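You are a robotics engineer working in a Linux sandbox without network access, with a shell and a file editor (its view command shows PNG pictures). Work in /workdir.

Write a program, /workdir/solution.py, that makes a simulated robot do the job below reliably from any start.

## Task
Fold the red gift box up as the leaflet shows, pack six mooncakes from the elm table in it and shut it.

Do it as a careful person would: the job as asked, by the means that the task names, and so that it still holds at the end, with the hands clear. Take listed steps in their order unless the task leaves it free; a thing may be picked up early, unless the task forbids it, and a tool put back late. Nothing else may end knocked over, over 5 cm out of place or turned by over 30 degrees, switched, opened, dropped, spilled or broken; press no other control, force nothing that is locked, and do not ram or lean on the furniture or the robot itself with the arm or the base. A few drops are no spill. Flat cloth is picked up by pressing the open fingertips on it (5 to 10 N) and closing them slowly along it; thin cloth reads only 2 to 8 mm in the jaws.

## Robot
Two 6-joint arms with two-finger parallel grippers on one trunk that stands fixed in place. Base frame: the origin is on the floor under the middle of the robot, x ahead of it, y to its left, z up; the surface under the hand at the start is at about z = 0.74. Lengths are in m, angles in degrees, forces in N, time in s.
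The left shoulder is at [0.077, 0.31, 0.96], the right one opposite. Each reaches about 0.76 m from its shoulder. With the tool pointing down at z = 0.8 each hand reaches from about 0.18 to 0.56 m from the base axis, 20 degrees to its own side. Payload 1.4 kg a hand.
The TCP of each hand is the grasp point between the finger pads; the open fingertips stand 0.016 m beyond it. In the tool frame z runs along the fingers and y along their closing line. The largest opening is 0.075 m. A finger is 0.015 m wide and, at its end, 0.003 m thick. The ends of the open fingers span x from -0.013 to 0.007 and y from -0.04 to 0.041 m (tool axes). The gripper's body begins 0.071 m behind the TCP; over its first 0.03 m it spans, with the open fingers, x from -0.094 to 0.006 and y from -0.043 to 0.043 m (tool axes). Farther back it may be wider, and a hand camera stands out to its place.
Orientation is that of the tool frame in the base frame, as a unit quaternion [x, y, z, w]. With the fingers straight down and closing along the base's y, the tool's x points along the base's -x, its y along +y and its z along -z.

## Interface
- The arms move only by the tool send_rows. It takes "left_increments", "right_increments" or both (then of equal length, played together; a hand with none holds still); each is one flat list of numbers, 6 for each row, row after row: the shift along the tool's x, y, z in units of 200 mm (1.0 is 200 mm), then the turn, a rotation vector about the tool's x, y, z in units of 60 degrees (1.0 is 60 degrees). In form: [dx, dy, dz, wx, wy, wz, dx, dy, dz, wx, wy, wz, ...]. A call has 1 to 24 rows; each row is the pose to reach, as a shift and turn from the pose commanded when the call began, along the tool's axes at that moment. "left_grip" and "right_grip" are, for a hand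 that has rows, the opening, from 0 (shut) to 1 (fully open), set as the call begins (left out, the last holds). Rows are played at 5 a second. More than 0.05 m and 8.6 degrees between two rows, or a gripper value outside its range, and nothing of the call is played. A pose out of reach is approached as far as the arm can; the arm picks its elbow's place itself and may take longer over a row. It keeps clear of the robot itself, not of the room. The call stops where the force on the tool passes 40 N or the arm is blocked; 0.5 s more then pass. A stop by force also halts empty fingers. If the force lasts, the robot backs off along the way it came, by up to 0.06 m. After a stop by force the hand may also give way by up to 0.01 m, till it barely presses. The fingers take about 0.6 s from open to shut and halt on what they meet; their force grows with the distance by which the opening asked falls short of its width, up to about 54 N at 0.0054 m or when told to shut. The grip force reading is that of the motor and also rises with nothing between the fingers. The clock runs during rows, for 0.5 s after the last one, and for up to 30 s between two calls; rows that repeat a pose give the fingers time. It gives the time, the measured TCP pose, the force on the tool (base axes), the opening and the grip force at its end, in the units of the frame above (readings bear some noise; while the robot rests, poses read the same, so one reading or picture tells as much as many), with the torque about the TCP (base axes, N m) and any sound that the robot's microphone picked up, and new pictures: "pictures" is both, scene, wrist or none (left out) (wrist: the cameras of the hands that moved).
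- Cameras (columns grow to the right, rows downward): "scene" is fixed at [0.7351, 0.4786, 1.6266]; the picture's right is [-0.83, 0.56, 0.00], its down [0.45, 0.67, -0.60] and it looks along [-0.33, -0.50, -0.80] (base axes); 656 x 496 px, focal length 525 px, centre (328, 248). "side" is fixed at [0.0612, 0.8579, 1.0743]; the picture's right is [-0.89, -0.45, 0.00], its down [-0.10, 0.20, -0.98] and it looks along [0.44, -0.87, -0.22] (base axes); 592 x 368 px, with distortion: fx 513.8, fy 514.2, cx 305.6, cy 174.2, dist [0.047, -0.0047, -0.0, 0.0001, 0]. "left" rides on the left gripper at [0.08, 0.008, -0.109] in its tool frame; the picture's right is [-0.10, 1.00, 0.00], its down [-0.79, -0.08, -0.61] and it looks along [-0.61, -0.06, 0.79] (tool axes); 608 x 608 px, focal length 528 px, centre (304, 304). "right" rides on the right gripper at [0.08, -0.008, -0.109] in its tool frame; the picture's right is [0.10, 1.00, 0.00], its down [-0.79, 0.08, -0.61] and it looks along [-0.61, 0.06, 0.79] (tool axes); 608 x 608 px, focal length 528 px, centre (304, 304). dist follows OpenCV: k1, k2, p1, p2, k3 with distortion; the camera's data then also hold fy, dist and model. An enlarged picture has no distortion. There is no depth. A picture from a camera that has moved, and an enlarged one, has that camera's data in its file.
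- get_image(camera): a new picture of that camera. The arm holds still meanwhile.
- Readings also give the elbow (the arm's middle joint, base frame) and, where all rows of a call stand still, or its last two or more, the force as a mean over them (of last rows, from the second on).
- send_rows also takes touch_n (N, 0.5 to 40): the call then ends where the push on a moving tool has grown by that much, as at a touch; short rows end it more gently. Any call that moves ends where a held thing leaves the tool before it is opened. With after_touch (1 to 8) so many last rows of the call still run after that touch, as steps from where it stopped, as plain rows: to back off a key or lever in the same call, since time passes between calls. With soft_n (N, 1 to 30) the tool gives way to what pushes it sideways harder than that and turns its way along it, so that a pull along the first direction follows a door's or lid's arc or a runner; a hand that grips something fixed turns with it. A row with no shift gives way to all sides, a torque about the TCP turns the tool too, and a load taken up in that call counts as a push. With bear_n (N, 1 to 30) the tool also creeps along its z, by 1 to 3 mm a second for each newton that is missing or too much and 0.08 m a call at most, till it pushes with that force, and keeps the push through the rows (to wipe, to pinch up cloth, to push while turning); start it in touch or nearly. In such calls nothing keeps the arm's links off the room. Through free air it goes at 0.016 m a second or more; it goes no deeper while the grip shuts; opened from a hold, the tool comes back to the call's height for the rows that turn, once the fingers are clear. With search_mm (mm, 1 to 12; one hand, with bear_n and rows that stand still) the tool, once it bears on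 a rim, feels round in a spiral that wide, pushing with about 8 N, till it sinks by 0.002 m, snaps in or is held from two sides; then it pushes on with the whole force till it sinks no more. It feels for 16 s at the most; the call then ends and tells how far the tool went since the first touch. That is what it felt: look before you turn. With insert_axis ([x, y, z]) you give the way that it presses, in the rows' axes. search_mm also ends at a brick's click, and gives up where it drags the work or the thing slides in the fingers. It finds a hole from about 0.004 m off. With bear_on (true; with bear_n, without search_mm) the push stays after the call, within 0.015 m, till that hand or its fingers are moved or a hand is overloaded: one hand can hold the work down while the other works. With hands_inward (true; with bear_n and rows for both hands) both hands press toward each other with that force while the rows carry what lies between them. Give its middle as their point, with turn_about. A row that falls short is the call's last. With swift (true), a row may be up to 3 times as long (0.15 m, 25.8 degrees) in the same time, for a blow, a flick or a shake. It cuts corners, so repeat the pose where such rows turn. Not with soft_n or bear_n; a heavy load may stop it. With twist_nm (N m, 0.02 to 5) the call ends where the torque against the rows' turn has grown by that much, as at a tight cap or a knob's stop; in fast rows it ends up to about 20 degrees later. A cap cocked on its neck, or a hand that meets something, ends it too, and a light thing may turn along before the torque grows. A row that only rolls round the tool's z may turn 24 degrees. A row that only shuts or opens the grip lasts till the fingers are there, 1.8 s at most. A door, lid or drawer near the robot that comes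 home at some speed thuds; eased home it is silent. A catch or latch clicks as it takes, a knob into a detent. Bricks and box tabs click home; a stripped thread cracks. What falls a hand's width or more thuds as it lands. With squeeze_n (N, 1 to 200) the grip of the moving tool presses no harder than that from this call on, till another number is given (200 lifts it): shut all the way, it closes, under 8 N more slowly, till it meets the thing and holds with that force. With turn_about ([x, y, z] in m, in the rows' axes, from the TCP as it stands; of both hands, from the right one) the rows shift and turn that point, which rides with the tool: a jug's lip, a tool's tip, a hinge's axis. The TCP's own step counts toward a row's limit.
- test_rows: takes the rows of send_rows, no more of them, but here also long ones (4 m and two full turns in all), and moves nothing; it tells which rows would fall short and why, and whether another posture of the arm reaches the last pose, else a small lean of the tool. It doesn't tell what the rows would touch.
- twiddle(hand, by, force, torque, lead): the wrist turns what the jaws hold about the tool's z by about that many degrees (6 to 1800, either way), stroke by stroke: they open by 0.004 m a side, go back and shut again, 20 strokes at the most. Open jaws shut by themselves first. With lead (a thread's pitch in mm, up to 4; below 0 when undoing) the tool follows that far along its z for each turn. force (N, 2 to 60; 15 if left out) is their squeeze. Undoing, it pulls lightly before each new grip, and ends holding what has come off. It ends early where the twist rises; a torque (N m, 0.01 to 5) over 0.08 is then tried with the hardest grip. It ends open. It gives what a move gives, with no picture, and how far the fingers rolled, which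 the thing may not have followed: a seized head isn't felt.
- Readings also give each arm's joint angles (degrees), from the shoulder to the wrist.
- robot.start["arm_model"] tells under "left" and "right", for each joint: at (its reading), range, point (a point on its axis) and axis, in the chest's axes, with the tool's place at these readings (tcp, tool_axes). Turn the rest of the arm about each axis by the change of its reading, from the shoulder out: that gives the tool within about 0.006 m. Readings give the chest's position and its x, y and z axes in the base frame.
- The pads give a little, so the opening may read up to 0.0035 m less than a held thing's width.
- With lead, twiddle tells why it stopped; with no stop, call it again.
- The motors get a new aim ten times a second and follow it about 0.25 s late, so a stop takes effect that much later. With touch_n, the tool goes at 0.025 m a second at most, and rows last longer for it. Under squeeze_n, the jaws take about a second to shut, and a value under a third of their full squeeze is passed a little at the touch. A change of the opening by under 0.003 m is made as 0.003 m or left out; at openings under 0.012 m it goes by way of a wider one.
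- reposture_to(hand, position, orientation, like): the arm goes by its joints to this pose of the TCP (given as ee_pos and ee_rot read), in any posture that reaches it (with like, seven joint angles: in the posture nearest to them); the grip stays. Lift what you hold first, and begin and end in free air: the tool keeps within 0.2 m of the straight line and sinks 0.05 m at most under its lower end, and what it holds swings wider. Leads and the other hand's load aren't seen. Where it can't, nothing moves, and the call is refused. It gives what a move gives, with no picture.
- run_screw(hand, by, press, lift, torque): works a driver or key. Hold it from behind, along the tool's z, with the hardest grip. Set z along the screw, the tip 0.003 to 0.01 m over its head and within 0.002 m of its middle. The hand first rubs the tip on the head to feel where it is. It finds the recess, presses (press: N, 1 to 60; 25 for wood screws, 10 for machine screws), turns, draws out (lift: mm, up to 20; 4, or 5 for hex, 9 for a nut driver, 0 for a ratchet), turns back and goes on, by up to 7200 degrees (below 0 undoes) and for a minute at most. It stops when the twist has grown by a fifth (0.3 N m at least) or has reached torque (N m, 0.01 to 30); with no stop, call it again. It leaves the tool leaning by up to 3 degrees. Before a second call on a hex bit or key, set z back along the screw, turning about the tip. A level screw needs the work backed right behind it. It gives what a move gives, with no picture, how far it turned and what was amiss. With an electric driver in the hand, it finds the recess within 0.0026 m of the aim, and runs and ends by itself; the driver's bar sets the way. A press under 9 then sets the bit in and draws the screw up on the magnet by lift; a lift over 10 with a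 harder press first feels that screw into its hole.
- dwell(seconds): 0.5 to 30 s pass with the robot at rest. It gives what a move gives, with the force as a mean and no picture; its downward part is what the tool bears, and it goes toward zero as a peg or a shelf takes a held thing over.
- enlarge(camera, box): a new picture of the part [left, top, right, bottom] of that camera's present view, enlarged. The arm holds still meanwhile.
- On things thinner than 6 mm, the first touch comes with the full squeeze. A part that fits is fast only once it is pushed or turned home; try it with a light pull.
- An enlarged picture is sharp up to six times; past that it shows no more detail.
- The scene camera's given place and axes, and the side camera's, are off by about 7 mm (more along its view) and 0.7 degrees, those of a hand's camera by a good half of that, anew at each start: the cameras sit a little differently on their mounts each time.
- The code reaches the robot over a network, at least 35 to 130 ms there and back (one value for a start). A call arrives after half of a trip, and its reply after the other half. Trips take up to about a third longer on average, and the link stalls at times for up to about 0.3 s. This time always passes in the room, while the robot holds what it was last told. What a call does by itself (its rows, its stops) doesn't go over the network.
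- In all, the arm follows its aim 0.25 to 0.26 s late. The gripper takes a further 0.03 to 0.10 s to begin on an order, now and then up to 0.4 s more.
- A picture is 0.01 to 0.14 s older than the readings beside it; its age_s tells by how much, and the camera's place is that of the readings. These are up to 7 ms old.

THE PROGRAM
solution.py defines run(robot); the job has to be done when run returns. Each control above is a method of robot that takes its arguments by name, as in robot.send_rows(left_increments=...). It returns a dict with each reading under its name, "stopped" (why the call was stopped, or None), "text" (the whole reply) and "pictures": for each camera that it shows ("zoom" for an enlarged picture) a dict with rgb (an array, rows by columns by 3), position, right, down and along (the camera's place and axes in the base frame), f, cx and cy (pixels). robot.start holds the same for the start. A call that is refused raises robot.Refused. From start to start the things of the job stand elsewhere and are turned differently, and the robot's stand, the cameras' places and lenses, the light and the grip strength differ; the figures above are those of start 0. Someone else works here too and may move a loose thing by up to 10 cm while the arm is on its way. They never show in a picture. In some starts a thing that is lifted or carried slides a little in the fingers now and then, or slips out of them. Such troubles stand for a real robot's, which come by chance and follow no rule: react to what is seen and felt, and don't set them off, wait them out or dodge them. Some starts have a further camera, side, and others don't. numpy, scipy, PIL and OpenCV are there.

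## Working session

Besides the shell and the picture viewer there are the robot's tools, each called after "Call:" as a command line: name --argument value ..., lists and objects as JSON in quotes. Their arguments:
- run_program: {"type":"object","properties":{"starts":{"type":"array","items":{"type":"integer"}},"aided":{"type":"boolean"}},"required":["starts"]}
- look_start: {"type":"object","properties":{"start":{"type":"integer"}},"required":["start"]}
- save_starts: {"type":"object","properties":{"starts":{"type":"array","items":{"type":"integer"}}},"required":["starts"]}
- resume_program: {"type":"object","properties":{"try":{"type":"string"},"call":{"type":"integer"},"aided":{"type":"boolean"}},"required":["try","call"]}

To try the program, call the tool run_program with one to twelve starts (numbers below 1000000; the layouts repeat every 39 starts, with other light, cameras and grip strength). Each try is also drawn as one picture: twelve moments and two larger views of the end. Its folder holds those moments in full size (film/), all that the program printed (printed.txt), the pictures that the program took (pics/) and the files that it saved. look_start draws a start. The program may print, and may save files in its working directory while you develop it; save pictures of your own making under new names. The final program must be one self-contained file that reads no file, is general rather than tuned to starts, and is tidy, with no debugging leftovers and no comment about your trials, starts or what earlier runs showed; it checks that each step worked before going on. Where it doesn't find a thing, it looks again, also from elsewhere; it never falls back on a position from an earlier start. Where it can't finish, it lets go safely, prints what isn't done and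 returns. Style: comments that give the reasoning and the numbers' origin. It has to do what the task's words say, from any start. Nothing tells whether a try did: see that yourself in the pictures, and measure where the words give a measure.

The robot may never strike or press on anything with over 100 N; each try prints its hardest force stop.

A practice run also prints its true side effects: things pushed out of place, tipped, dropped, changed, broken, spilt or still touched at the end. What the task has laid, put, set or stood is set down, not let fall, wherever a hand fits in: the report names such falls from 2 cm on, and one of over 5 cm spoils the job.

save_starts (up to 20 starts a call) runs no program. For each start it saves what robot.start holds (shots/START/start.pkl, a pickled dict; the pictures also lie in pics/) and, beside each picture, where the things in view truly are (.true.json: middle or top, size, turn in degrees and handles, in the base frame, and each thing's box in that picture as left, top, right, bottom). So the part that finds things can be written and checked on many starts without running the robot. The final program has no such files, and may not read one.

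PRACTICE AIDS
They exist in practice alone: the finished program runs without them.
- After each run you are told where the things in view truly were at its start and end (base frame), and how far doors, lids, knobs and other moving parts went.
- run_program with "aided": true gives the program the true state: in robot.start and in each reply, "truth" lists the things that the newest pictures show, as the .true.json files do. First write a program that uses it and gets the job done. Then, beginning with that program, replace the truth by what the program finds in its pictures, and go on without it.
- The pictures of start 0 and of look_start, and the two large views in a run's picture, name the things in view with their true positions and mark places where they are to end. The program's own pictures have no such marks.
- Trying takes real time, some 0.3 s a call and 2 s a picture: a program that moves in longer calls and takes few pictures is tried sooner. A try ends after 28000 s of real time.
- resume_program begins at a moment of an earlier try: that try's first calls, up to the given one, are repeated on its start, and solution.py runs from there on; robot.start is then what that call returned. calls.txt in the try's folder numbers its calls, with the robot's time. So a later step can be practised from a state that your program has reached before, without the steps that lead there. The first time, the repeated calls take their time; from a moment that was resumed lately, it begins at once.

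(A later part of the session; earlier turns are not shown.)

```bash
cd /workdir; cat src/5_cell.py
```

```text
# ------------------------------------------------------------------------------------------------
# Moving the arms. Their joints are springs, so a push is asked for by commanding the joints beyond
# where they are to be. A pace is the most that a row may shift, turn, and change a joint.

QUICK, STEADY, SLOW, CREEP = (0.043, 7.6, 20), (0.02, 6.5, 12), (0.011, 5, 4), (0.006, 3, 3)
MOST_ROWS = 24
FULL_SQUEEZE = 200
# The room that a ball should have: the farther from the fingertips, the more an error of angle tells.
NEED = np.r_[np.interp(length(HAND[:, :3]), [0.01, 0.1], [0.002, 0.012]), np.full(len(ARM_RADII), 0.015)]
IS_FINGER, IS_END = (np.pad(flags, (0, len(ARM_RADII))) for flags in (JAW_OF != 0, FINGER_END))
ARMS_APART = 0.04
STRETCHED, SETTLING = 50, 3.5  # with its elbow straighter than this, an arm takes seconds to come to rest
ALL = slice(None)


def other(side):
    return SIDES[side == "left"]


class Key:
    """A pose of the fingertips in the box frame.

    With it go the opening, a push (at a point of the tip frame), the carton's shape meanwhile (its
    changed creases and the floor's motion), and the panels that the fingers may touch.
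    """

    def __init__(self, T, width=0.0, force=NONE, at=NONE, folds=(), touch=(), floor=np.eye(4)):
        self.T, self.width, self.force, self.at = T, width, np.asarray(force, float), at
        self.folds, self.touch, self.floor = dict(folds), touch, floor

    def but(self, by=NONE, back=0.0, **changes):
        """This key shifted, drawn back along the fingers, or otherwise changed."""
        return Key(**{**vars(self), "T": shift(by) @ self.T @ shift(-back * Z), **changes})

    def slack(self, by=NONE, back=0.0, **changes):
        return self.but(by, back, force=NONE, **changes)


class Batch:
    """Keys side by side as arrays."""

    def __init__(self, keys, folds):
        self.T, self.width, self.force, self.at, self.floor = (
            np.array([getattr(key, name) for key in keys]) for name in ("T", "width", "force", "at", "floor"))
        self.angles = np.array([list({**folds, **key.folds}.values()) for key in keys])
        self.touch = np.array([[name in key.touch for name in NAMES] for key in keys])

    def from_carton(self, centres, which, balls=ALL, berth=0):
        """For these keys, the least margin of balls (in the box frame) from the panels and the table."""
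        margins, berth = [], np.broadcast_to(berth, len(which))
        for part in np.array_split(np.arange(len(which)), len(which) // 100 + 1):
            index, at = which[part], centres[part]
            touch = self.touch[index, :, None]
            gaps = from_panels(self.floor[index, None] @ fold(self.angles[index]), at)
            gaps[touch & IS_FINGER[balls] | touch.any(1, keepdims=True) & IS_END[balls]] = 1
            gaps = np.minimum(gaps.min(1) - berth[part, None], np.where(IS_END[balls], 1, at[..., 2]))
            margins.append(((gaps - RADII[balls]) / NEED[balls]).min(1))
        return np.concatenate(margins)


class Hand:
    """An arm's latest readings, the pose that it has been told, and the joint angles meant by that."""

    def __init__(self, side, chain, start):
        self.side, self.chain = side, chain
        self.sign = np.sign(chain.point[0, 1])
        self.update(start)
        self.anchor()

    def update(self, reply):
        position, quaternion, self.width, self.squeeze = (
            reply[f"{self.side}_{name}"] for name in ("ee_pos", "ee_rot", "width", "grasp_force"))
        self.read = pose(Rotation.from_quat(quaternion).as_matrix(), position)
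        q = self.chain.joints(self.read)
        self.q = q if np.isfinite(q).all() else np.array(reply[f"{self.side}_joint angles"])[Chain.USED]

    def anchor(self):
        """Rows are relative, so taking the reading in free air for the command cancels sag and friction."""
        self.command = self.aim = self.q

    def rows(self, path):
        steps = inverse(self.chain.forward(self.command)[0]) @ self.chain.forward(path)[0]
        return np.hstack([steps[:, :3, 3] / 0.2, rotvec(steps) / np.radians(60)]).ravel().tolist()

    def rows_needed(self, a, b, pace):
        T = self.chain.forward(np.linspace(a, b, 9))[0]
        steps = inverse(T[:-1]) @ T[1:]
        sizes = 8 * length(steps[:, :3, 3]).max(), 8 * np.degrees(length(rotvec(steps))).max(), abs(b - a).max()
        return max(1, int(np.ceil(max(np.divide(sizes, pace)))))

    def slack(self, q, command):
        """The margin to the lag at which the arm counts as blocked: 0.125 m or 20.5 degrees at the tool."""
        lag = inverse(self.chain.forward(q)[0]) @ self.chain.forward(command)[0]
        return np.minimum((0.125 - length(lag[:, :3, 3])) / 0.015, (20.5 - np.degrees(length(rotvec(lag)))) / 3)

    def spare(self, q):
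        """The margin to the joints' stops; a stretched elbow and a straight wrist are avoided too."""
        spare = np.minimum(q - self.chain.range[:, 0], self.chain.range[:, 1] - q)
        return np.nan_to_num(((spare - [3, 3, 12, 3, 8, 3]) / [12, 12, 25, 12, 12, 12]).min(-1), nan=-9)


class Cell:
    """The robot, and all that it knows of the things before it."""

    def __init__(self, robot):
        self.robot, start = robot, robot.start
        chest = pose(np.transpose(start["chest axes"]), start["chest position"])
        self.hands = {side: Hand(side, Chain(start["arm_model"][side], chest), start) for side in SIDES}
        self.belief, self.room = Belief(), Room()
        views = {name: View(start["pictures"][name], self.hands, name) for name in ("scene", *SIDES)}
        self.mounts = {side: views[side].mount for side in SIDES}
        self.scene = views["scene"]
        self.belief.discover([self.belief.admit(view) for view in views.values()])
        self.clicks, self.goes, self.tried = 0, collections.Counter(), collections.Counter()

    def call(self, name, **arguments):
        try:
            reply = getattr(self.robot, name)(**arguments)
        except self.robot.Refused as refusal:
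            raise Trouble(f"the robot refused a call: {refusal}") from refusal
        for side, hand in self.hands.items():
            if f"{side}_ee_pos" in reply:
                hand.update(reply)
        self.clicks += str(reply.get("heard")).count("click")
        return reply

    def wait(self, seconds):
        self.call("dwell", seconds=seconds)

    # -- Between the box frame and the joints

    def tip(self, side):
        """Where the fingertips truly are, in the box frame."""
        hand, belief = self.hands[side], self.belief
        T = hand.chain.forward(hand.q + belief.joint_errors(hand, hand.q))[0]
        return inverse(belief.box) @ nudge(belief[side, "base"]) @ T @ TIP

    def centres(self, side, q, width):
        """The true centres of an arm's balls at joint readings."""
        hand = self.hands[side]
        centres = body_centres(hand.chain, q + self.belief.joint_errors(hand, q), width)
        return apply(nudge(self.belief[side, "base"]), centres)

    def standing(self, side):
        """An arm's balls as the robot checks them: where it is, and where it has been told to be."""
        hand = self.hands[side]
        return body_centres(hand.chain, np.array([hand.q, hand.command]), hand.width)

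    def joints(self, side, batch, box, which=ALL):
        """The joint readings at keys, and the commands that also give their pushes."""
        hand = self.hands[side]
        W = inverse(nudge(self.belief[side, "base"])) @ box @ batch.T[which]
        q = hand.chain.joints(W @ inverse(TIP))
        _, points, axes = hand.chain.forward(q)
        levers = cross(axes, apply(W, batch.at[which])[:, None] - points)
        q = q - self.belief.joint_errors(hand, q)
        return q, q + np.degrees((levers * rotate(box, batch.force[which])[:, None]).sum(-1) / STIFFNESS)

    def commands(self, side, keys):
        return self.joints(side, Batch(keys, self.belief.folds), self.belief.box)[1]

    def clearance(self, side, batch, which, box, q, command, cakes, berth=0):
        """The least margin from all things at each of these keys, and the balls that the robot checks.

        A berth is further room to keep in passing, as a panel may stand some degrees off.
        """
        centres = self.centres(side, q, batch.width[which])
        aimed = body_centres(self.hands[side].chain, command, batch.width[which])
        margins = [batch.from_carton(apply(inverse(box), centres), which, berth=berth),
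                   ((from_trunk(aimed[:, :-4]) - RADII[:-4] - 0.006) / 0.02).min(1),
                   (length(aimed[:, len(HAND) - 1, None] - aimed[:, -3:]).min(1) - 0.08) / 0.03,  # camera to upper arm
                   ((from_cakes(centres, cakes) - RADII - np.reshape(berth, (-1, 1)) / 2) / (NEED + 0.002)).min(1),
                   self.room.margin(centres)]
        return np.min(margins, 0), aimed

    # -- Rows

    def path(self, ends, pace):
        """Joint angles row by row, for one hand or both, through the same number of ends each."""
        paths = {side: [self.hands[side].command] for side in ends}
        for stage in zip(*ends.values()):
            count = max(self.hands[side].rows_needed(paths[side][-1], q, pace) for side, q in zip(ends, stage))
            for side, q in zip(ends, stage):
                paths[side] += list(np.linspace(paths[side][-1], q, count + 1)[1:])
        return {side: np.array(path[1:]) for side, path in paths.items()}

    def send(self, paths, options):
        """One call of rows. Gives the number of rows that are done."""
        rows = {f"{side}_increments": self.hands[side].rows(path) for side, path in paths.items()}
        reply = self.call("send_rows", **rows, **options)
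        short = " ".join(text for name, text in reply.items() if "out of reach" in name)
        by = re.search(r"take that pose.*short by ([\d.]+) m and ([\d.]+) deg", short)
        if by and float(by[1]) < 0.005 and float(by[2]) < 5:
            short = ""
        row = re.search(r"row (\d+)", reply["stopped"] or short)
        done = int(row[1]) - 1 if row else min(map(len, paths.values()))
        for side, path in paths.items() if done else ():
            self.hands[side].command = self.hands[side].aim = path[done - 1]
        if reply["stopped"]:
            # Any stop takes the push out of both hands.
            for hand in self.hands.values():
                hand.command = hand.q
        if short or reply["stopped"] and "left the tool" not in reply["stopped"]:
            raise Trouble(short or reply["stopped"])
        return done

    def play(self, paths, grips, holding=False, **options):
        """Play joint paths. Jaws that only slide off the card stop a call too; then it is taken up again."""
        options.update({f"{side}_grip": min(width / JAWS, 1.0) for side, width in grips.items()})
        for _ in range(12):
            count = min(map(len, paths.values()))
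            done = self.send({side: path[:MOST_ROWS] for side, path in paths.items()}, options)
            if done == count:
                return
            paths = {side: path[done:] for side, path in paths.items()}
            if done < MOST_ROWS:
                if holding:
                    raise Trouble("what was held has left the jaws")
                pushing = {side: [hand.aim] * (count - done) for side, hand in self.hands.items()
                           if abs(hand.aim - hand.command).max() > 1}
                paths = self.path({**pushing, **paths}, QUICK)
        raise Trouble("a move was stopped again and again")

    def both(self, keys, pace=SLOW, hold=0, grips=(), **options):
        """Lead hands through keys, as many for each, and stay for some rows at the last."""
        self.belief.suspect(name for side in keys for key in keys[side] for name in key.folds)
        ends = {side: self.commands(side, keys[side]) for side in keys}
        if not all(np.isfinite(q).all() for q in ends.values()):
            raise Trouble("a pose is out of reach")
        paths = {side: np.vstack([path] + [path[-1]] * hold) for side, path in self.path(ends, pace).items()}
        self.play(paths, dict(grips), **options)

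    def do(self, side, *keys, pace=STEADY, grip=None, **options):
        self.both({side: keys}, pace, grips={} if grip is None else {side: grip}, **options)

    def land(self, side, key):
        """Set the fingertips down before they push, or they would swing aside in the air."""
        self.do(side, key.slack(0.005 * Z), key.slack(-0.007 * Z), key, pace=SLOW)

    def pinch(self, side, key, thickness=CARD, squeeze=FULL_SQUEEZE):
        self.do(side, key, pace=CREEP, grip=0, squeeze_n=squeeze, hold=3 if squeeze == FULL_SQUEEZE else 8)
        self.check_grip(side, thickness)

    def check_grip(self, side, thickness=CARD):
        """The pads give, so a held thing reads somewhat thinner than it is."""
        if not max(0.3 * thickness, thickness - 0.009) < self.hands[side].width < thickness + 0.005:
            raise Trouble(f"the {side} jaws don't hold what they should")

    def let_go(self, side, key, width=0.026):
        self.do(side, key.slack(), grip=width, squeeze_n=FULL_SQUEEZE, hold=2)
        self.do(side, key.slack(back=0.05))

    # -- Through free air

    def route(self, side, key):
        """Rows to a key: straight by the joints where that is clear, else over the top or by the lookout."""
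        hand, here, rival = self.hands[side], self.tip(side), self.standing(other(side))
        width, box = max(hand.width, key.width), self.belief.box
        best = -np.inf, None
        for cost, height, aside in sorted((h + 0.15 * a, h, a) for h in (0, 0.08, 0.13, 0.19, 0.25) for a in (0, 1)):
            if best[0] > 0.8 - cost - 0.01:
                break
            stops = [Key(T).but(Z * (height - T[2, 3])) if height > T[2, 3] else None for T in (here, key.T)]
            stops = [stop for stop in (stops[0], aside and self.lookouts(side)[0], stops[1], key) if stop]
            ends = self.commands(side, stops)
            if not np.isfinite(ends[-1]).all():
                raise Trouble("a pose is out of reach")
            ends = {side: np.vstack([ends[:-1][hand.spare(ends[:-1]) > -0.2], ends[-1]])}
            probes = self.path(ends, (0.02, 10, 20))[side]
            probes = probes[1:-2] if len(probes) > 3 else probes[-1:]
            tips = (inverse(box) @ hand.chain.forward(probes)[0] @ TIP)[:, :3, 3]
            berth = np.clip(0.4 * cdist(tips, [here[:3, 3], key.T[:3, 3]]).min(1) - 0.006, 0, 0.02)
            margins, aimed = self.clearance(side, Batch([Key(key.T, width)], self.belief.folds), np.zeros(len(probes), int),
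                                            box, probes, probes, self.room.all_cakes(box), berth)
            score = min(margins.min(), between(aimed, rival) / ARMS_APART, 0.8) - cost
            if score > best[0]:
                best = score, ends
        return self.path(best[1], QUICK)[side]

    def travel(self, keys):
        """Bring hands to keys in free air: together where they keep apart, else one after the other."""
        keys = {side: key for side, key in keys.items() if abs(self.hands[side].width - key.width) > 0.004
                or not abs(self.commands(side, [key]) - self.hands[side].command).max() < 1.5}
        paths = {side: self.route(side, key) for side, key in keys.items()}
        if not paths:
            return
        count = max(map(len, paths.values())) + 1
        paths = {side: np.pad(path, ((0, count - len(path)), (0, 0)), "edge") for side, path in paths.items()}
        if len(paths) == 2:
            a, b = (body_centres(self.hands[side].chain, path, JAWS) for side, path in paths.items())
            gaps = list(map(between, a, b))
            if min(gaps) < min(2 * ARMS_APART, gaps[0], gaps[-1]) - 0.005:
                swap = min(between(a, b[0]), between(a[-1], b)) < min(between(a[0], b), between(a, b[-1]), ARMS_APART)
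                for side in list(keys)[::-1 if swap else 1]:
                    self.travel({side: keys[side]})
                return
        self.play(paths, {side: key.width for side, key in keys.items()}, squeeze_n=FULL_SQUEEZE)
        if min(self.hands[side].q[2] for side in keys) < STRETCHED:
            self.wait(SETTLING)
        for side in keys:
            self.hands[side].anchor()

    def back_off(self):
        """After any trouble: take the push away, open the jaws, and draw the fingers out the way they point."""
        for hand in self.hands.values():
            hand.aim = hand.command
        for side in sorted(SIDES, key=lambda side: -self.tip(side)[2, 3]):
            here = Key(self.tip(side))
            if here.T[2, 3] > 0.2:
                continue
            with contextlib.suppress(Trouble):
                self.do(side, here, grip=max(self.hands[side].width + 0.008, 0.024), squeeze_n=FULL_SQUEEZE, hold=2)
            for away in (here.but(back=0.06), here.but(0.06 * Z)):
                with contextlib.suppress(Trouble):
                    self.do(side, away)
                    self.hands[side].anchor()
                    break

    # -- Looking

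    def picture(self, camera):
        return View(self.call("get_image", camera=camera)["pictures"][camera], self.hands, camera)

    def close_up(self):
        """The scene camera's view of the carton and a hand's breadth around it."""
        camera = self.belief.camera(self.scene)[0]
        pixels = self.scene.project(camera, apply(self.belief.motions()[RIM_PANEL], RIM_AT))
        margin = 0.06 * self.scene.f / length(camera[:3, 3] - self.belief.box[:3, 3])
        box = np.r_[np.maximum(pixels.min(0) - margin, 0), np.minimum(pixels.max(0) + margin, self.scene.size)]
        if min(box[2:] - box[:2]) < 60:
            return self.picture("scene")
        return View(self.call("enlarge", camera="scene", box=box.tolist())["pictures"]["zoom"], self.hands, "scene")

    def gaze(self, side, position, target, roll=0):
        """The key with the fingertips at a place, and a target in the part of the picture that they leave free."""
        mount = inverse(TIP) @ self.mounts[side]
        own, eye = aim(rotate(mount, [0, -0.33, 1]), rotate(mount, Y)), position
        for _ in range(3):
            T = pose(aim(target - eye, Z) @ turn(Z, roll) @ own.T, position)
            eye = apply(T, mount[:3, 3])
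        return Key(inverse(self.belief.box) @ T, JAWS)

    def roomiest(self, side, keys, bonus=None, rival=None):
        """Keys in free air, best first, and clear of the other arm if they can be; none touches a thing."""
        batch, box = Batch(keys, self.belief.folds), self.belief.box
        q = self.joints(side, batch, box)[0]
        spare = self.hands[side].spare(q)
        which = np.flatnonzero(spare > 0)
        if not len(which):
            return []
        margins, centres = self.clearance(side, batch, which, box, q[which], q[which], self.room.all_cakes(box))
        margins = np.minimum(np.minimum(margins / 2, spare[which]), 1)
        gaps = [between(arm, rival) for arm in centres] if rival is not None else 1
        worth = margins + np.minimum(np.divide(gaps, ARMS_APART), 2) + (bonus(centres) if bonus else 0)
        return [keys[which[k]] for k in np.argsort(-worth, kind="stable") if margins[k] > 0.2]

    def lookouts(self, side, rival=None):
        """Places by the arm's own shoulder from which it sees the box, clear of what the other arm will sweep."""
        box, sign = self.belief.box, self.hands[side].sign
        keys = [self.gaze(side, np.array([x, sign * y, z]), apply(box, 0.04 * Y))
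                for z, x, y in grid((0.98, 1.05), (0.26, 0.32, 0.21), (0.25, 0.33, 0.18, 0.41))]
        eye = self.scene.given[:3, 3]
        sights = unit(apply(box, grid((-0.12, 0.12), (-0.14, 0, 0.14, 0.26), [0.02])) - eye)

        def bonus(centres):
            """The arm shouldn't hide the box from the scene camera either."""
            offsets = length(cross(sights[:, None, None], centres[:, COARSE] - eye))
            return (offsets > RADII[COARSE] + 0.015).all(-1).mean(0)

        return self.roomiest(side, keys, bonus, rival) or keys

    def look(self, went_well):
        """Stand back and find the box, its creases and the cakes; from other places too if need be."""
        for attempt in range(5):
            lookouts = {side: self.lookouts(side) for side in sorted(SIDES, key=lambda side: -self.tip(side)[2, 3])}
            try:
                self.travel({side: keys[attempt * 3 % len(keys)] for side, keys in lookouts.items()})
            except Trouble:
                self.back_off()
                continue
            views = [self.picture("scene") if attempt else self.close_up()] + [self.picture(side) for side in SIDES]
            trial = copy.deepcopy(self.belief)
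            if trial.follow([trial.admit(view) for view in views], 12 if went_well else 3) > 0.5 - 0.04 * attempt:
                self.belief = trial
                # Once the lid has been pushed over them, the cakes are out of sight and out of reach.
                for view in views if not self.goes["ShutLid"] else ():
                    self.room.notice(trial, view)
                return
        raise Trouble("the box can't be found")

    def seek_cakes(self):
        """While a cake is missing, look at the table part by part; an arm at its lookout hides what is below it."""
        room, choice = self.room, 5 * self.goes["search"]
        self.goes["search"] += 1
        for x, side in itertools.product((room.edge + 0.09, 0.56), SIDES[::-1]):
            if not room.missing:
                break
            sign = self.hands[side].sign
            target = np.array([x, sign * 0.28, TABLE])
            keys = self.roomiest(side, [self.gaze(side, target - 0.27 * heading(sign * azimuth, tilt), target, sign * roll)
                                        for azimuth, tilt, roll in grid((0, 30, 60, 90, 120), (35, 20), (0, 45, 90))])
            if keys:
                self.travel({other(side): self.lookouts(other(side))[0], side: keys[choice % len(keys)]})
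                for camera in (side, "scene"):
                    room.notice(self.belief, self.belief.admit(self.picture(camera)))

    def glance(self, side):
        """From close by, correct the hand's place against the box, and notice if someone has moved it."""
        self.belief.loosen(0.002, 0.5)
        for _ in range(2):
            seen, due = self.belief.adjust(self.belief.admit(self.picture(side)), 0.012)
            if seen >= 0.35 * due - 4:
                return
            self.wait(SETTLING)
            self.hands[side].anchor()
        raise Trouble("the box isn't where it was")

    def calibrate(self):
        """Look at the flat blank from differently turned wrists, which shows each joint's true zero."""
        for _ in range(3):
            self.travel({side: self.lookouts(side)[0] for side in SIDES})
            self.belief = belief = Belief()
            views = [belief.admit(self.picture(name)) for name in ("scene", *SIDES)]
            if belief.discover(views) < 0.35:
                continue
            first = belief.admit(self.close_up())
            belief.adjust(first, 0.05)
            for side in SIDES:
                box, sign = belief.box, self.hands[side].sign
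                for azimuth, tilt, roll in ((-80, 35, 0), (-5, 35, -35), (-40, 55, 40)):
                    keys = [self.gaze(side, box[:3, 3] - distance * heading(sign * (azimuth + a), tilt + t),
                                      apply(box, 0.04 * Y), sign * (roll + r))
                            for distance, a, t, r in grid((0.23, 0.29), (0, -20, 20), (0, -12, 12), (0, -25, 25))]
                    for key in self.roomiest(side, keys, rival=self.standing(other(side)))[:1]:
                        with contextlib.suppress(Trouble):
                            self.travel({side: key})
                        views.append(self.picture(side))
                self.travel({side: self.lookouts(side)[0]})
            # The pictures only fit together if nobody has moved the blank meanwhile.
            last = belief.admit(self.close_up())
            before, after = (np.divide(*np.sum(belief.support([view]), 1) + [0, 1]) for view in (first, last))
            if after < 0.7 * before:
                continue
            for side in SIDES:
                own = [view for view in views if view.hand and view.hand.side == side]
                belief.see_fingertips(own)
                for view in own:
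                    belief.adjust(belief.admit(view), 0.05)
            self.room.survey(belief, views)
            for view in views:
                self.room.notice(belief, view)
            return
        raise Trouble("the flat box can't be found")


# ------------------------------------------------------------------------------------------------
# Choosing how to do a step. A task spans a grid of ways; each way is a list of keys, and its score
# is its least margin from joint stops and from things (1 is ample, 0 touches) less a cost.

Way = collections.namedtuple("Way", "score task side how swept")


class Task:
    sides, grid = SIDES, []
    helper = None               # what the other hand does meanwhile
    together = [(ALL, ALL)]     # which keys of the two fall in the same time
    place = (0.41, 0.01, 172)   # where both wrists reach round the box best, for this step and the next ones

    def __init__(self, cell):
        self.cell, self.name = cell, type(self).__name__

    @property
    def folds(self):
        return self.cell.belief.folds

    def keys(self, *how):
        raise NotImplementedError

    def cost(self, *how):
        return 0.0

    def obstacles(self, box):
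        return self.cell.room.all_cakes(box)

    def drafts(self):
        """What holds wherever the box stands: the ways' keys, their costs, and how the hand fits the carton."""
        hows = list(itertools.product(*self.grid))
        batch = Batch([key for how in hows for key in self.keys(*how)], self.folds)
        balls, index = COARSE[COARSE < len(HAND)], np.arange(len(batch.T))
        centres = hand_centres(batch.T, batch.width)
        fit = batch.from_carton(centres[:, balls], index, balls)
        return (hows, batch, index.reshape(len(hows), -1), fit.reshape(len(hows), -1).min(1),
                np.array([self.cost(*how) for how in hows]), centres[:, BULK])

    def ways(self, box, side, count, rival=None):
        """The best few ways for a hand, if need be beside the other arm; one that has failed counts for less."""
        cell, hand, (hows, batch, index, fit, costs, bulk) = self.cell, self.cell.hands[side], self.drafts
        q, command = cell.joints(side, batch, box)
        # A fingertip can't land beside the table.
        landing = np.where(batch.T[:, 2, 3] < 0.008, apply(box, batch.T[:, :3, 3])[:, 0] - cell.room.edge, 1)
        reach = np.min([hand.spare(q), hand.spare(command), (landing - batch.width / 4) / 0.015], 0)
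        hard = (reach > -1) & (length(batch.force) > 9)
        reach[hard] = np.minimum(reach[hard], hand.slack(q[hard], command[hard]))
        margins = rough = np.minimum(reach[index].min(1), fit)
        if rival is not None:
            gaps = cdist(apply(box, bulk).reshape(-1, 3), rival[:, 0, COARSE].mean(0)) - GIRTH[COARSE]
            gaps = (gaps.min(1).reshape(len(hows), -1, len(BULK)) - GIRTH[BULK]).min((1, 2))
            rough = np.minimum(margins, gaps / (2.5 * ARMS_APART))
        costs = costs + [0.25 * cell.tried[self.name, side, how] for how in hows]
        best = [k for k in np.argsort(costs - np.minimum(rough, 1) - 0.02 * np.minimum(rough, 3))[:count]
                if margins[k] > -1]
        if not best:
            return []
        which = index[best].ravel()
        clear, aimed = cell.clearance(side, batch, which, box, q[which], command[which], self.obstacles(box))
        margins = np.minimum(margins[best], clear.reshape(len(best), -1).min(1))
        scores = np.minimum(margins, 1) + 0.02 * np.minimum(margins, 3) - costs[best]
        swept = np.concatenate([aimed, body_centres(hand.chain, q[which], batch.width[which])], 1)
        swept = swept.reshape(len(best), -1, 2, len(RADII), 3)
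        return [Way(scores[k], self, side, hows[best[k]], swept[k]) for k in np.argsort(-scores)]

    def plan(self, box, count=40):
        """The best score with the box at a pose, the way that has it, and the helper's way."""
        best = -9, None, None
        for side in self.sides:
            ways = [way for way in self.ways(box, side, count) if way.score > best[0]]
            if ways and not self.helper:
                best = ways[0].score, ways[0], None
            elif ways:
                aids = self.helper.ways(box, other(side), count, ways[0].swept[self.together[0][0]])
                for way, aid in itertools.product(ways[:8], aids):
                    if min(way.score, aid.score) > best[0]:
                        gap = min(between(way.swept[own], aid.swept[its]) for own, its in self.together)
                        score = min(way.score, aid.score, gap / ARMS_APART)
                        best = max(best, (score, way, aid), key=lambda plan: plan[0])
        return best

    def approach(self, way, aid):
        """Bring the hands to their first keys, let the helper take hold, and give the keys as now seen."""
        cell, idle = self.cell, other(way.side)
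        cell.travel({idle: self.helper.keys(*aid.how)[0] if aid else cell.lookouts(idle, way.swept)[0],
                     way.side: self.keys(*way.how)[0]})
        if aid:
            cell.glance(aid.side)
            self.helper.take_hold(aid)
        cell.glance(way.side)
        return self.keys(*way.how)
```

```bash
cd /workdir; sed -n 1,520p src/6_steps.py
```

```text
# ------------------------------------------------------------------------------------------------
# Taking hold of card. A crease is stiff up to some 25 degrees and soft beyond. Let go, it springs
# back to about 0.58 of the angle at which it was held, if that lasted 8 s or more; so a panel that
# is to stand square by itself is held near 147 degrees.

FLAT = np.eye(4)
SETTING = 9
OVER = 147
PANEL_LENGTH = {"side": 41.1 * MM, "inner": 40.1 * MM, "flap": 32.5 * MM}
SLANTS, FLIPS = (0, -20, 20, -35, 35, -50, 50), (1, -1)
AZIMUTHS = range(0, 360, 30)
FRONT, LID, EARS = ("front", "rim", "inner"), ("back", "lid", "flap"), ("front ear", "back ear")


def corner_rise(slant):
    """A slanted finger stands on a corner of its end, so its middle is higher."""
    return 4 * MM * abs(np.sin(np.radians(slant)))


class Bite:
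    """A way for the jaws to take a panel: where along its crease, how slanted, and which way round."""

    def __init__(self, name, along, slant, flip):
        self.name, self.along, self.slant, self.flip = name, along, slant, flip
        self.axis = PANELS[name][2]
        self.out = cross(Z, self.axis)
        self.touch = (name, PANELS[name][0])

    def axes(self, slant):
        """The fingers on the flat panel's faces, pointing at its crease."""
        z = turn(Z, slant) @ -self.out
        return np.column_stack([cross(self.flip * Z, z), self.flip * Z, z])

    def held(self, folds, out, floor=FLAT, width=0.004, force=NONE):
        """The panel between the jaws, their tips so far out from the crease."""
        T = floor @ motion_of(self.name, folds) @ pose(self.axes(self.slant), on_panel(self.name, self.along, out))
        return Key(T, width, force, folds=folds, touch=self.touch, floor=floor)

    def edge(self, folds, floor):
        length_of_panel = PANEL_LENGTH[self.name if self.name in PANEL_LENGTH else self.name[0]]
        return apply(floor @ motion_of(self.name, folds), on_panel(self.name, self.along, length_of_panel, -CARD / 2))

    def lift(self, shape, lean, push, loads):
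        """Keys that take a panel off the table; shape gives the carton's folds and floor along the way.

        The outer finger lands beside the free edge and lifts it by friction. The edge hangs on a
        corner of the finger's end, so once there is room below, the hand slants and skews to walk
        that corner under it. Then the card slides in between the fingers.
        """
        clear, keys = 0.024 * 0.2 / self.edge(*shape(0.2))[2], []
        for share, width, depth, slant, skew in (
                (0, 0.07, 0, 0, -6), (0.8 * clear, 0.06, 0, 0, -6), (clear, 0.06, 0, self.slant, -6),
                (clear + 0.06, 0.045, 0, self.slant, 5), (0.6, 0.03, 0, self.slant, 2),
                (1, 0.019, 0, self.slant, 0), (1, 0.019, 0.024, self.slant, 0)):
            folds, floor = shape(share)
            edge = self.edge(folds, floor)
            rise = unit(self.edge(*shape(share + 0.01)) - edge)
            force = push * cross(self.axis, rise) + np.interp(share, [0, 0.4, 1], [0, *loads]) * rise
            R = turn(self.axis, 83 - (lean - 7) * share ** 2) @ turn(self.out, skew * np.sign(self.slant))
            tip = edge + R @ (width / 2 * Z - (depth - corner_rise(slant)) * self.out)
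            keys.append(Key(pose(R @ self.axes(slant), tip), width, force, -self.flip * width / 2 * Y, folds, self.touch, floor))
        beside = keys[0].but(0.012 * self.out, force=-6 * Z)
        return [beside.slack(0.05 * Z), beside, keys[0].but(force=keys[0].force - 4 * Z)] + keys[1:]

    def straddle(self, width, inside, press=8):
        """Both fingertips level with the floor, the inner one bearing on it so far inside the crease."""
        return self.held({self.name: 90}, 0).but(
            self.out * (width / 2 - inside) + (CARD / 2 + 1.25 * corner_rise(self.slant)) * Z,
            width=width, force=-press * Z, at=self.flip * width / 2 * Y, folds={})


LIFT_KEYS = 9
SIDE_HOLD = 0.022  # nearer to the crease, the inner finger would jam in the fold


def take_edge(cell, side, keys):
    """Play a lift and shut the jaws on the card."""
    cell.land(side, keys[1])
    cell.do(side, keys[2], pace=(0.008, 6, 3))
    for key in keys[3:LIFT_KEYS]:
        cell.do(side, key, pace=(0.012, 4, 5), grip=key.width)
    cell.pinch(side, key.but(force=key.force / 2))


def astride(bite, folds):
    """The open jaws on both sides of a side's crease; the floor has to be pinned only if the side lies low."""
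    key = bite.straddle(0.066, 0.012)
    return key if folds[bite.name] < 42 else key.slack(0.018 * Z)


def take_side(cell, side, bite):
    """The outer finger wipes a side upright as the jaws shut. Gives their distance from the crease.

    Up to some 60 degrees the side's edge sticks to the pad and lifts the hand, so the push stays on.
    """
    key = astride(bite, cell.belief.folds)
    if key.force.any():
        cell.land(side, key)
        for width, inside in ((0.04, 0.008), (0.02, 0.006), (0.01, 0.004)):
            key = bite.straddle(width, inside, 12)
            cell.do(side, key, grip=width, hold=2)
    else:
        cell.do(side, key)
        key = bite.held({bite.name: 90}, SIDE_HOLD, force=-2 * Z)
    cell.pinch(side, key)
    return np.clip(cell.tip(side)[2, 3] - CARD / 2, 0.014, 0.032)


def beak(wall, outer, across, force, slant, flip, folds=(), along=0.0):
    """The jaws at the front or back wall, seen from the side, in mm.

    outer is the outer fingertip, out from the box's middle and up; across leads from it to the
    other fingertip, inward and up; the force is inward and up too.
    """
    s = 1 if wall == "back" else -1
    outer, across = MM * np.array([0, s * outer[0], outer[1]]), MM * np.array([0, -s * across[0], across[1]])
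    R = turn(X, angle_about(-s * Y, across, X) + 90 * s) @ Bite(wall, 0, slant, flip).axes(slant)
    T = pose(R, outer + across / 2 + corner_rise(slant) * Z + along * X)
    return Key(T, length(across), (0, -s * force[0], force[1]), folds=folds, touch=FRONT + LID)


def outside(name, out, folds, off=0):
    """The y and z of a point so far out on a panel's outer face and so far off it, all in mm."""
    return apply(motion_of(name, folds), on_panel(name, 0, out * MM, -CARD / 2 - off * MM))[1:] / MM


def pressing(point, tilt, azimuth, roll, width, force, **rest):
    """The fingertips bearing on a level face."""
    R = aim(heading(azimuth, tilt), -heading(azimuth + roll))
    return Key(pose(R, np.asarray(point) + corner_rise(tilt) * Z), width, -force * Z, **rest)


# ------------------------------------------------------------------------------------------------
# The helping hand. The blank weighs next to nothing, so all but the sides need it held down.

class Hold(Task):
    """Both open fingertips bear on card that still lies flat."""

    def __init__(self, cell, places, force, tilts=(0, 15, 30)):
        super().__init__(cell)
        self.grid, self.force = [places, tilts, AZIMUTHS, (0, 180)], force

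    def keys(self, y, *lean):
        key = pressing([0, y, CARD], *lean, 0.06, self.force, touch=("floor",) + FRONT + LID)
        return [key.slack(0.07 * Z), key]

    def cost(self, y, tilt, azimuth, roll):
        return tilt / 300 + (tilt == 0 and roll > 0)

    def take_hold(self, way):
        self.cell.land(way.side, self.keys(*way.how)[1])

    def release(self, way):
        above, key = self.keys(*way.how)
        self.cell.do(way.side, key.slack(), above)

    def leave(self, way, rival):
        self.release(way)
        self.cell.travel({way.side: self.cell.lookouts(way.side, rival.swept)[0]})


class Pin(Hold):
    """The shut fingers bear on the far side, near enough to its crease to keep it flat while the floor tips."""

    def __init__(self, cell):
        super().__init__(cell, (0.045, 0.02, -0.02, -0.045), 16)
        self.grid[1:] = (5, 20, 35), AZIMUTHS, (0, -90, 90)

    def keys(self, y, *lean):
        key = pressing([-0.105, y, CARD], *lean, 0, self.force, touch=("floor", ("side", FAR)),
                       folds={("side", FAR): RaiseSides.TIPPED}, floor=tipped(RaiseSides.TIPPED))
        return [key.slack(0.05 * Z, folds={}, floor=FLAT), key]

    def cost(self, y, tilt, azimuth, roll):
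        return tilt / 300


class Clamp(Hold):
    """The jaws hold the finished front wall, which is stiff, from above."""

    THICKNESS = 9.4 * MM

    def __init__(self, cell):
        Task.__init__(self, cell)
        self.grid = [SLANTS, FLIPS, (0, -0.04, 0.04)]

    def keys(self, slant, flip, along):
        key = beak("front", (83, 26), (24, 0), (0, 0), slant, flip, along=along)
        return [key.but(0.05 * Z), key]

    def cost(self, slant, flip, along):
        return abs(slant) / 300 + 2 * abs(along)

    def take_hold(self, way):
        key = self.keys(*way.how)[1]
        self.cell.do(way.side, key, hold=1)
        self.cell.pinch(way.side, key, self.THICKNESS)

    def release(self, way):
        self.cell.let_go(way.side, self.keys(*way.how)[1], 0.024)


# ------------------------------------------------------------------------------------------------
# The leaflet's steps. Each one says what it expects of the creases; the next look finds the truth.

def tipped(angle):
    """The floor's motion when it tips about the far side's crease."""
    return spin(HINGES["side", FAR], -angle)


class RaiseSides(Task):
    """Lift the near edge with the far side pinned: that creases both sides, so that fingers get behind them."""

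    TIPPED = 57
    grid = [((30, 30), (38, 22)), (55, 74), (0, -0.03, 0.03), (-30, 30), FLIPS]
    together = [(np.s_[:LIFT_KEYS + 1], ALL)]

    def __init__(self, cell):
        super().__init__(cell)
        self.helper = Pin(cell)

    def keys(self, lift, release, *how):
        near, far, (tilt, lean) = ("side", NEAR), ("side", FAR), lift
        bite = Bite(near, *how)
        eased = bite.held({near: release}, 0.022)
        return (bite.lift(lambda u: ({near: 5 * u, far: tilt * u}, tipped(tilt * u)), lean, 4, (0.9, 1.5))
                + [bite.held({near: a, far: self.TIPPED}, 0.022, tipped(b)) for a, b in ((20, self.TIPPED), (50, 20), (80, 6))]
                + [bite.held({near: 95}, 0.022, force=-4 * Z), eased, eased.but(back=0.05, width=0.03)])

    def cost(self, lift, release, *how):
        """The side is best let go where it will rest, but near the robot's beam the hand can't lie so flat."""
        return (release - 55) / 150

    def do(self, way, aid):
        cell, side, keys = self.cell, way.side, self.approach(way, aid)
        take_edge(cell, side, keys)
        keys = keys[LIFT_KEYS:]
        cell.do(side, keys[0])
        cell.wait(7)
        self.helper.leave(aid, way)
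        cell.belief.expect({("side", NEAR): 53, ("side", FAR): 28})
        cell.do(side, *keys[1:3])
        cell.do(side, keys[3], pace=SLOW)
        cell.wait(4)
        cell.do(side, keys[4])
        cell.let_go(side, keys[4], 0.03)


class FoldSide(Task):
    """Pinch a side from above and lay it over onto the floor; pressed down, the table takes the reaction.

    A side that leans out holds its front ear up, and the front wall's rim would jam on that. Once the
    ears are in, they meet the floor just past square, so then the side is only held upright for a while.
    """

    grid = [(0, -0.045, 0.045), SLANTS, FLIPS]

    def __init__(self, cell, s, ears_in=False):
        self.cell, self.panel, self.name = cell, ("side", s), ("upright" if ears_in else "side", s)
        self.over = 92 if ears_in else OVER + 2

    def keys(self, *how, out=SIDE_HOLD):
        bite = Bite(self.panel, *how)
        start, eased = astride(bite, self.folds), bite.held({self.panel: 88}, out + 0.002)
        return ([start.slack((0.065 - start.T[2, 3]) * Z), start]
                + [bite.held({self.panel: a}, out, force=-4 * Z) for a in np.linspace(min(self.over, 105), self.over, 3)]
                + [eased, eased.but(back=0.05, width=0.03)])

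    def cost(self, along, slant, flip):
        return abs(slant) / 400 + abs(along)

    def do(self, way, aid):
        cell, side, s = self.cell, way.side, self.panel[1]
        self.approach(way, aid)
        keys = self.keys(*way.how, out=take_side(cell, side, Bite(self.panel, *way.how)))
        # Flat ears meet the floor before the side is quite over, and stay bent back a little.
        cell.belief.expect({self.panel: 87, **{(ear, s): -12 for ear in EARS if self.folds[ear, s] < 20}})
        cell.do(side, *keys[2:5])
        cell.wait(SETTING)
        cell.do(side, keys[5])
        cell.let_go(side, keys[5], 0.03)


class FoldTab(Task):
    """An ear or a wing: the jaws come round it, shut, turn it over, bring it back to square and open."""

    lag, setting = 0, SETTING

    def do(self, way, aid):
        cell, side, keys = self.cell, way.side, self.approach(way, aid)
        cell.do(side, keys[1], hold=1)
        cell.pinch(side, keys[2])
        over = motion_of(self.name, keys[5].folds)
        farther = over @ spin(HINGES[self.name], self.lag) @ inverse(over)
        cell.belief.expect({self.name: 0.58 * (keys[5].folds[self.name] + self.lag)})
        cell.do(side, *keys[3:5], keys[5].but(T=farther @ keys[5].T), pace=(0.012, 7.5, 12))
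        cell.check_grip(side)
        cell.wait(self.setting)
        cell.do(side, keys[6], pace=(0.02, 7.5, 12))
        cell.let_go(side, keys[6], 0.022)
        self.helper.release(aid)


class FoldEar(FoldTab):
    """The wrist may start part of the way round, with the jaws opened wider, to spare its roll."""

    def __init__(self, cell, name):
        self.cell, self.name = cell, name
        # At a pinch the front wall pushes its ears home as it rises; the back wall would jam on its own.
        self.grid = [(OVER,) if name[0] == "back ear" else (OVER, 135), (0, 12, 24, 36), FLIPS, (0, 18, 34)]
        folds = self.folds
        places = (-0.1, -0.135) * (abs(folds["front"]) < 8) + (0.16, 0.19, 0.22) * (abs(folds["back"] + folds["lid"]) < 8)
        self.helper = Hold(cell, places or (0,), 16)

    def keys(self, over, lean, flip, ahead):
        wall, rest = PANELS[self.name][0], self.folds[self.name]
        bite = Bite(self.name, 0, -self.name[1] * PANELS[self.name][2][0] * (90 - lean), flip)
        # A finger's heel slopes out at 36 degrees. Where it faces the crease, it has to clear the side.
        out = 0.024 + 0.017 * np.tan(np.radians(36 - lean)) * (bite.axes(bite.slant)[:, 0] @ bite.out > 0)

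        def at(angle, width=0.004):
            return bite.held({wall: self.folds[wall], self.name: angle}, out, width=width)

        first, skew = rest + ahead, np.tan(np.radians(ahead))
        start = at(first, 0.028 + 0.03 * skew)
        start = start.but(-flip * start.T[:3, 1] * (out + 0.004) * skew, folds={})
        return ([start.but(back=0.05), start] + [at(a) for a in np.linspace(first, over, 4)]
                + [at(86), at(86, 0.022).but(back=0.05)])

    def cost(self, over, lean, flip, ahead):
        return (OVER - over) / 40 + ahead / 200 + lean / 400


class CreaseRim(Task):
    """Crease the rim before the wall goes up: it is the stiffer of the two creases and would stay flat."""

    sides = ("left",)
    grid = [(12, 20), (0, -0.018, 0.018), (-30, 30), FLIPS]
    together = [(np.s_[:LIFT_KEYS + 1], ALL)]
    # The front, rim and inner creases, and the push inward and down. With the front wall upright
    # against the sides, the push bends the rim more than the crease beyond it; then the wall is laid
    # down again over it.
    STAGES = ((70, 10, 9, 1, 4), (82, 13, 13, 1, 4), (90, 16, 15, 2.5, 10), (90, 22, 17, 4.5, 18), (86, 38, 14, 4, 16),
              (60, 62, 14, 0, 12), (30, 88, 12, 0, 10), (4, 112, 10, 0, 11), (28, 58, 4, 0, 0))

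    def __init__(self, cell):
        super().__init__(cell)
        self.helper = Hold(cell, (0.025, 0.046), 22)

    def keys(self, lean, *how):
        def shape(u):
            return {"front": 58 * u, "rim": 9 * min(u / 0.45, 1), "inner": 7 * min(u / 0.45, 1)}, FLAT

        bite = Bite("inner", *how)
        keys = [bite.held(dict(zip(FRONT, stage)), 0.024, force=stage[3] * Y - stage[4] * Z) for stage in self.STAGES]
        return bite.lift(shape, lean, 4.5, (4, 2.5)) + keys + [keys[-1].but(back=0.05, width=0.03)]

    def do(self, way, aid):
        cell, side, keys = self.cell, way.side, self.approach(way, aid)
        take_edge(cell, side, keys)
        keys = keys[LIFT_KEYS:]
        cell.do(side, keys[0], pace=SLOW)
        self.helper.leave(aid, way)
        cell.belief.expect({"front": 23, "rim": 63, "inner": 3})
        for key in keys[1:-2]:
            cell.do(side, key, pace=CREEP, hold=1)
        cell.wait(SETTING)
        cell.do(side, keys[-2])
        cell.let_go(side, keys[-2], 0.03)


class RollFront(Task):
    """The outer finger pushes the front wall upright; the other rides on the inner wall and rolls it down.

    While the inner wall slopes by less than some 55 degrees, its edge would stick to the pad, so the
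    jaws narrow before the fingertip has slid past it. From 62 degrees on the tabs scrape over the floor
    and lever the rim up. Higher up, the pad's friction would stop that, so the jaws shut low.
    """

    sides = ("left",)
    grid = [SLANTS[:5], FLIPS]
    # The outer fingertip, the way to the other, the push, and the creases as they then are.
    STAGES = (((162, 65), (27, 36), (0, 0), ()), ((162, 11), (27, 36), (0, 0), ()), ((140, 11), (27, 36), (0, 0), ()),
              ((120, 17), (27, 36), (1, 0), (36, 68, 4)), ((97, 21), (27, 36), (2, 0), (50, 70, 4)),
              ((85, 24), (27, 36), (5, 0), (70, 65, 4)), ((76, 26), (27, 36), (6, 0), (90, 60, 3)),
              ((76, 26), (32, 27), (6, -1), (90, 75, 4)), ((76, 25), (33, 17), (6, -3), (90, 92, 8)),
              ((76, 23), (33, 9), (6, -4), (90, 96, 25)), ((76, 19), (30.6, 5), (5, -5), (90, 97, 35)),
              ((76, 16), (27.7, 3), (4, -5), (90, 97, 45)), ((76, 6), (28, 0), (3, -5), (90, 97, 55)),
              ((76, 6), (24, 0), (2, -3), (90, 92, 66)), ((76, 6), (19, 0), (1, -2), (90, 82, 86)),
              ((77, 6), (13, 0), (0, -1), (90, 70, 108)))

    def __init__(self, cell):
        super().__init__(cell)
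        self.helper = Hold(cell, (0.04, 0.058), 16, (0, 15, 30, 42))

    def keys(self, slant, flip):
        keys = [beak("front", *stage[:3], slant, flip, zip(FRONT, stage[3])) for stage in self.STAGES]
        top = keys[-1].but(0.02 * Z, force=-21 * Z)
        return keys + [top, top.but([0, 0.002, 0.018], width=0, force=-18 * Z)]

    def cost(self, slant, flip):
        return abs(slant) / 200

    def do(self, way, aid):
        cell, side, (*keys, top, rim), extra = self.cell, way.side, self.approach(way, aid), 0
        cell.do(side, *keys[1:3])
        cell.do(side, *keys[3:7], pace=CREEP, hold=2)
        for key in keys[7:]:
            for go in range(6):
                cell.do(side, key.but(force=key.force - extra * Z), pace=CREEP, hold=1, grip=key.width if go else None)
                # An ear that stands proud holds the roof up, and with it the hand; that takes more push.
                high, wide = cell.tip(side)[2, 3] - key.T[2, 3], cell.hands[side].width - key.width
                extra = np.clip(extra + 500 * (high - 0.002), 0, 17)
                if go and high < 0.004 and wide < 0.002:
                    break
                if go > 1 and wide > 0.004 and key.width < 0.026:
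                    raise Trouble("the inner wall has jammed")
        cell.belief.expect({**LOCKED, "rim": 72, "inner": 106})
        for squeeze in (17, 25, 34):
            if cell.clicks < 2:
                self.lock(side, keys[-1], top, squeeze)
        cell.let_go(side, top)
        if cell.clicks < 2:
            # The tabs may be in the slots' mouths by now, and then a press on the rim sends them home.
            cell.do(side, rim.slack(0.012 * Z), grip=0, hold=2)
            cell.land(side, rim)
            cell.wait(1)
            cell.do(side, rim.slack(), rim.slack(0.03 * Z))
        self.helper.release(aid)
        if cell.clicks < 2:
            raise Trouble("the tabs haven't clicked")

    def lock(self, side, low, top, squeeze):
        """Squeezed flat, the inner wall has its tabs over their slots; a push from higher up drags them in.

        For that the outer pad has to slide, so this second squeeze is light. On a stiff wall the jaws
        may overshoot the force that is asked; then they take hold anew.
        """
        cell, free = self.cell, {"grip": 0.014, "squeeze_n": FULL_SQUEEZE, "hold": 3}
        cell.do(side, low, pace=SLOW, hold=1)
        cell.do(side, low, grip=0, squeeze_n=squeeze, hold=12)
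        for here, light in ((low, 7), (top.slack(), 5), (top.slack(), 3)):
            cell.do(side, here, **free)
            if cell.clicks >= 2:
                return
            cell.do(side, top.slack(), pace=SLOW, hold=1)
            cell.do(side, top.slack(), grip=0, squeeze_n=light, hold=9)
            if cell.hands[side].squeeze < 16:
                break
        for force in (6, 12, 18, 23):
            if cell.clicks < 2 and cell.tip(side)[2, 3] > 0.009:
                cell.do(side, top.but(force=-force * Z), pace=(0.004, 3, 3), hold=3)
        # Opened while it still pushes, the hand would hit the floor.
        here = Key(cell.tip(side))
        cell.do(side, here, hold=1)
        cell.do(side, here, **free)


class LiftLid(Task):
    """Take the flap's edge off the table and pull it up, which creases the lid and the back wall."""

    sides = ("right",)
    grid = [(14, 22), (0, -0.04, 0.04), (-30, 30), FLIPS]

    def __init__(self, cell):
        super().__init__(cell)
        self.helper = Hold(cell, (0.02, 0.035), 26)

    def keys(self, lean, *how):
        def shape(u):
            soft = np.interp(u, [0, 0.6, 1], [0, 1, 0.45])
            return {"back": 50 * u - 12 * soft, "lid": 11 * soft, "flap": 1.5 * soft}, FLAT

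        bite = Bite("flap", *how)
        eased = bite.held({"back": 30, "lid": 26}, 0.017)
        return bite.lift(shape, lean, 4, (1.5, 0.5)) + [bite.held({"back": 60, "lid": 25}, 0.017, force=12 * Z),
                                                        eased, eased.but(back=0.05, width=0.03)]

    def do(self, way, aid):
        cell, side, keys = self.cell, way.side, self.approach(way, aid)
        take_edge(cell, side, keys)
        cell.belief.expect({"back": 31, "lid": 22})
        cell.do(side, keys[-3])
        cell.wait(5)
        cell.do(side, keys[-2])
        cell.let_go(side, keys[-2], 0.03)
        self.helper.release(aid)


class FoldWing(FoldTab):
    """A wing has to stand quite square, or its edge lands on top of the side as the lid comes down.

    So the last turn goes on by the 4 degrees that the wrist lags, and it is held for longer. The lid
    follows the hand easily, so it may be raised or lowered to suit the wrist.
    """

    sides = ("right",)
    grid = [(25, 35, 45, 55, 65, 80), FLIPS, (0, 25, 50), (0, -10, 10)]
    place, lag, setting = (0.42, 0.06, 156), 4, 2 * SETTING

    def __init__(self, cell, name):
        self.cell, self.name, self.helper = cell, name, Clamp(cell)

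    def keys(self, slant, flip, ahead, raised):
        sign, rest = PANELS[self.name][2][1], self.folds
        bite = Bite(self.name, sign * 0.036, -sign * slant, flip)

        def at(angle, raised=0, width=0.004):
            return bite.held({"back": rest["back"] + raised, "lid": rest["lid"], self.name: angle}, 0.018, width=width)

        now, first = at(rest[self.name]).T, min(rest[self.name] + ahead, 100)
        start = at(first, width=0.03 + 0.0003 * ahead)
        start = start.but(now[:3, 3] - start.T[:3, 3], folds={})
        return [start.but(-0.05 * now[:3, 2]), start, at(first), at((first + 115) / 2, raised / 2), at(115, raised),
                at(OVER, raised), at(92), at(92, width=0.022).but(back=0.05)]

    def cost(self, slant, flip, ahead, raised):
        return ahead / 300 + abs(raised) / 200
```

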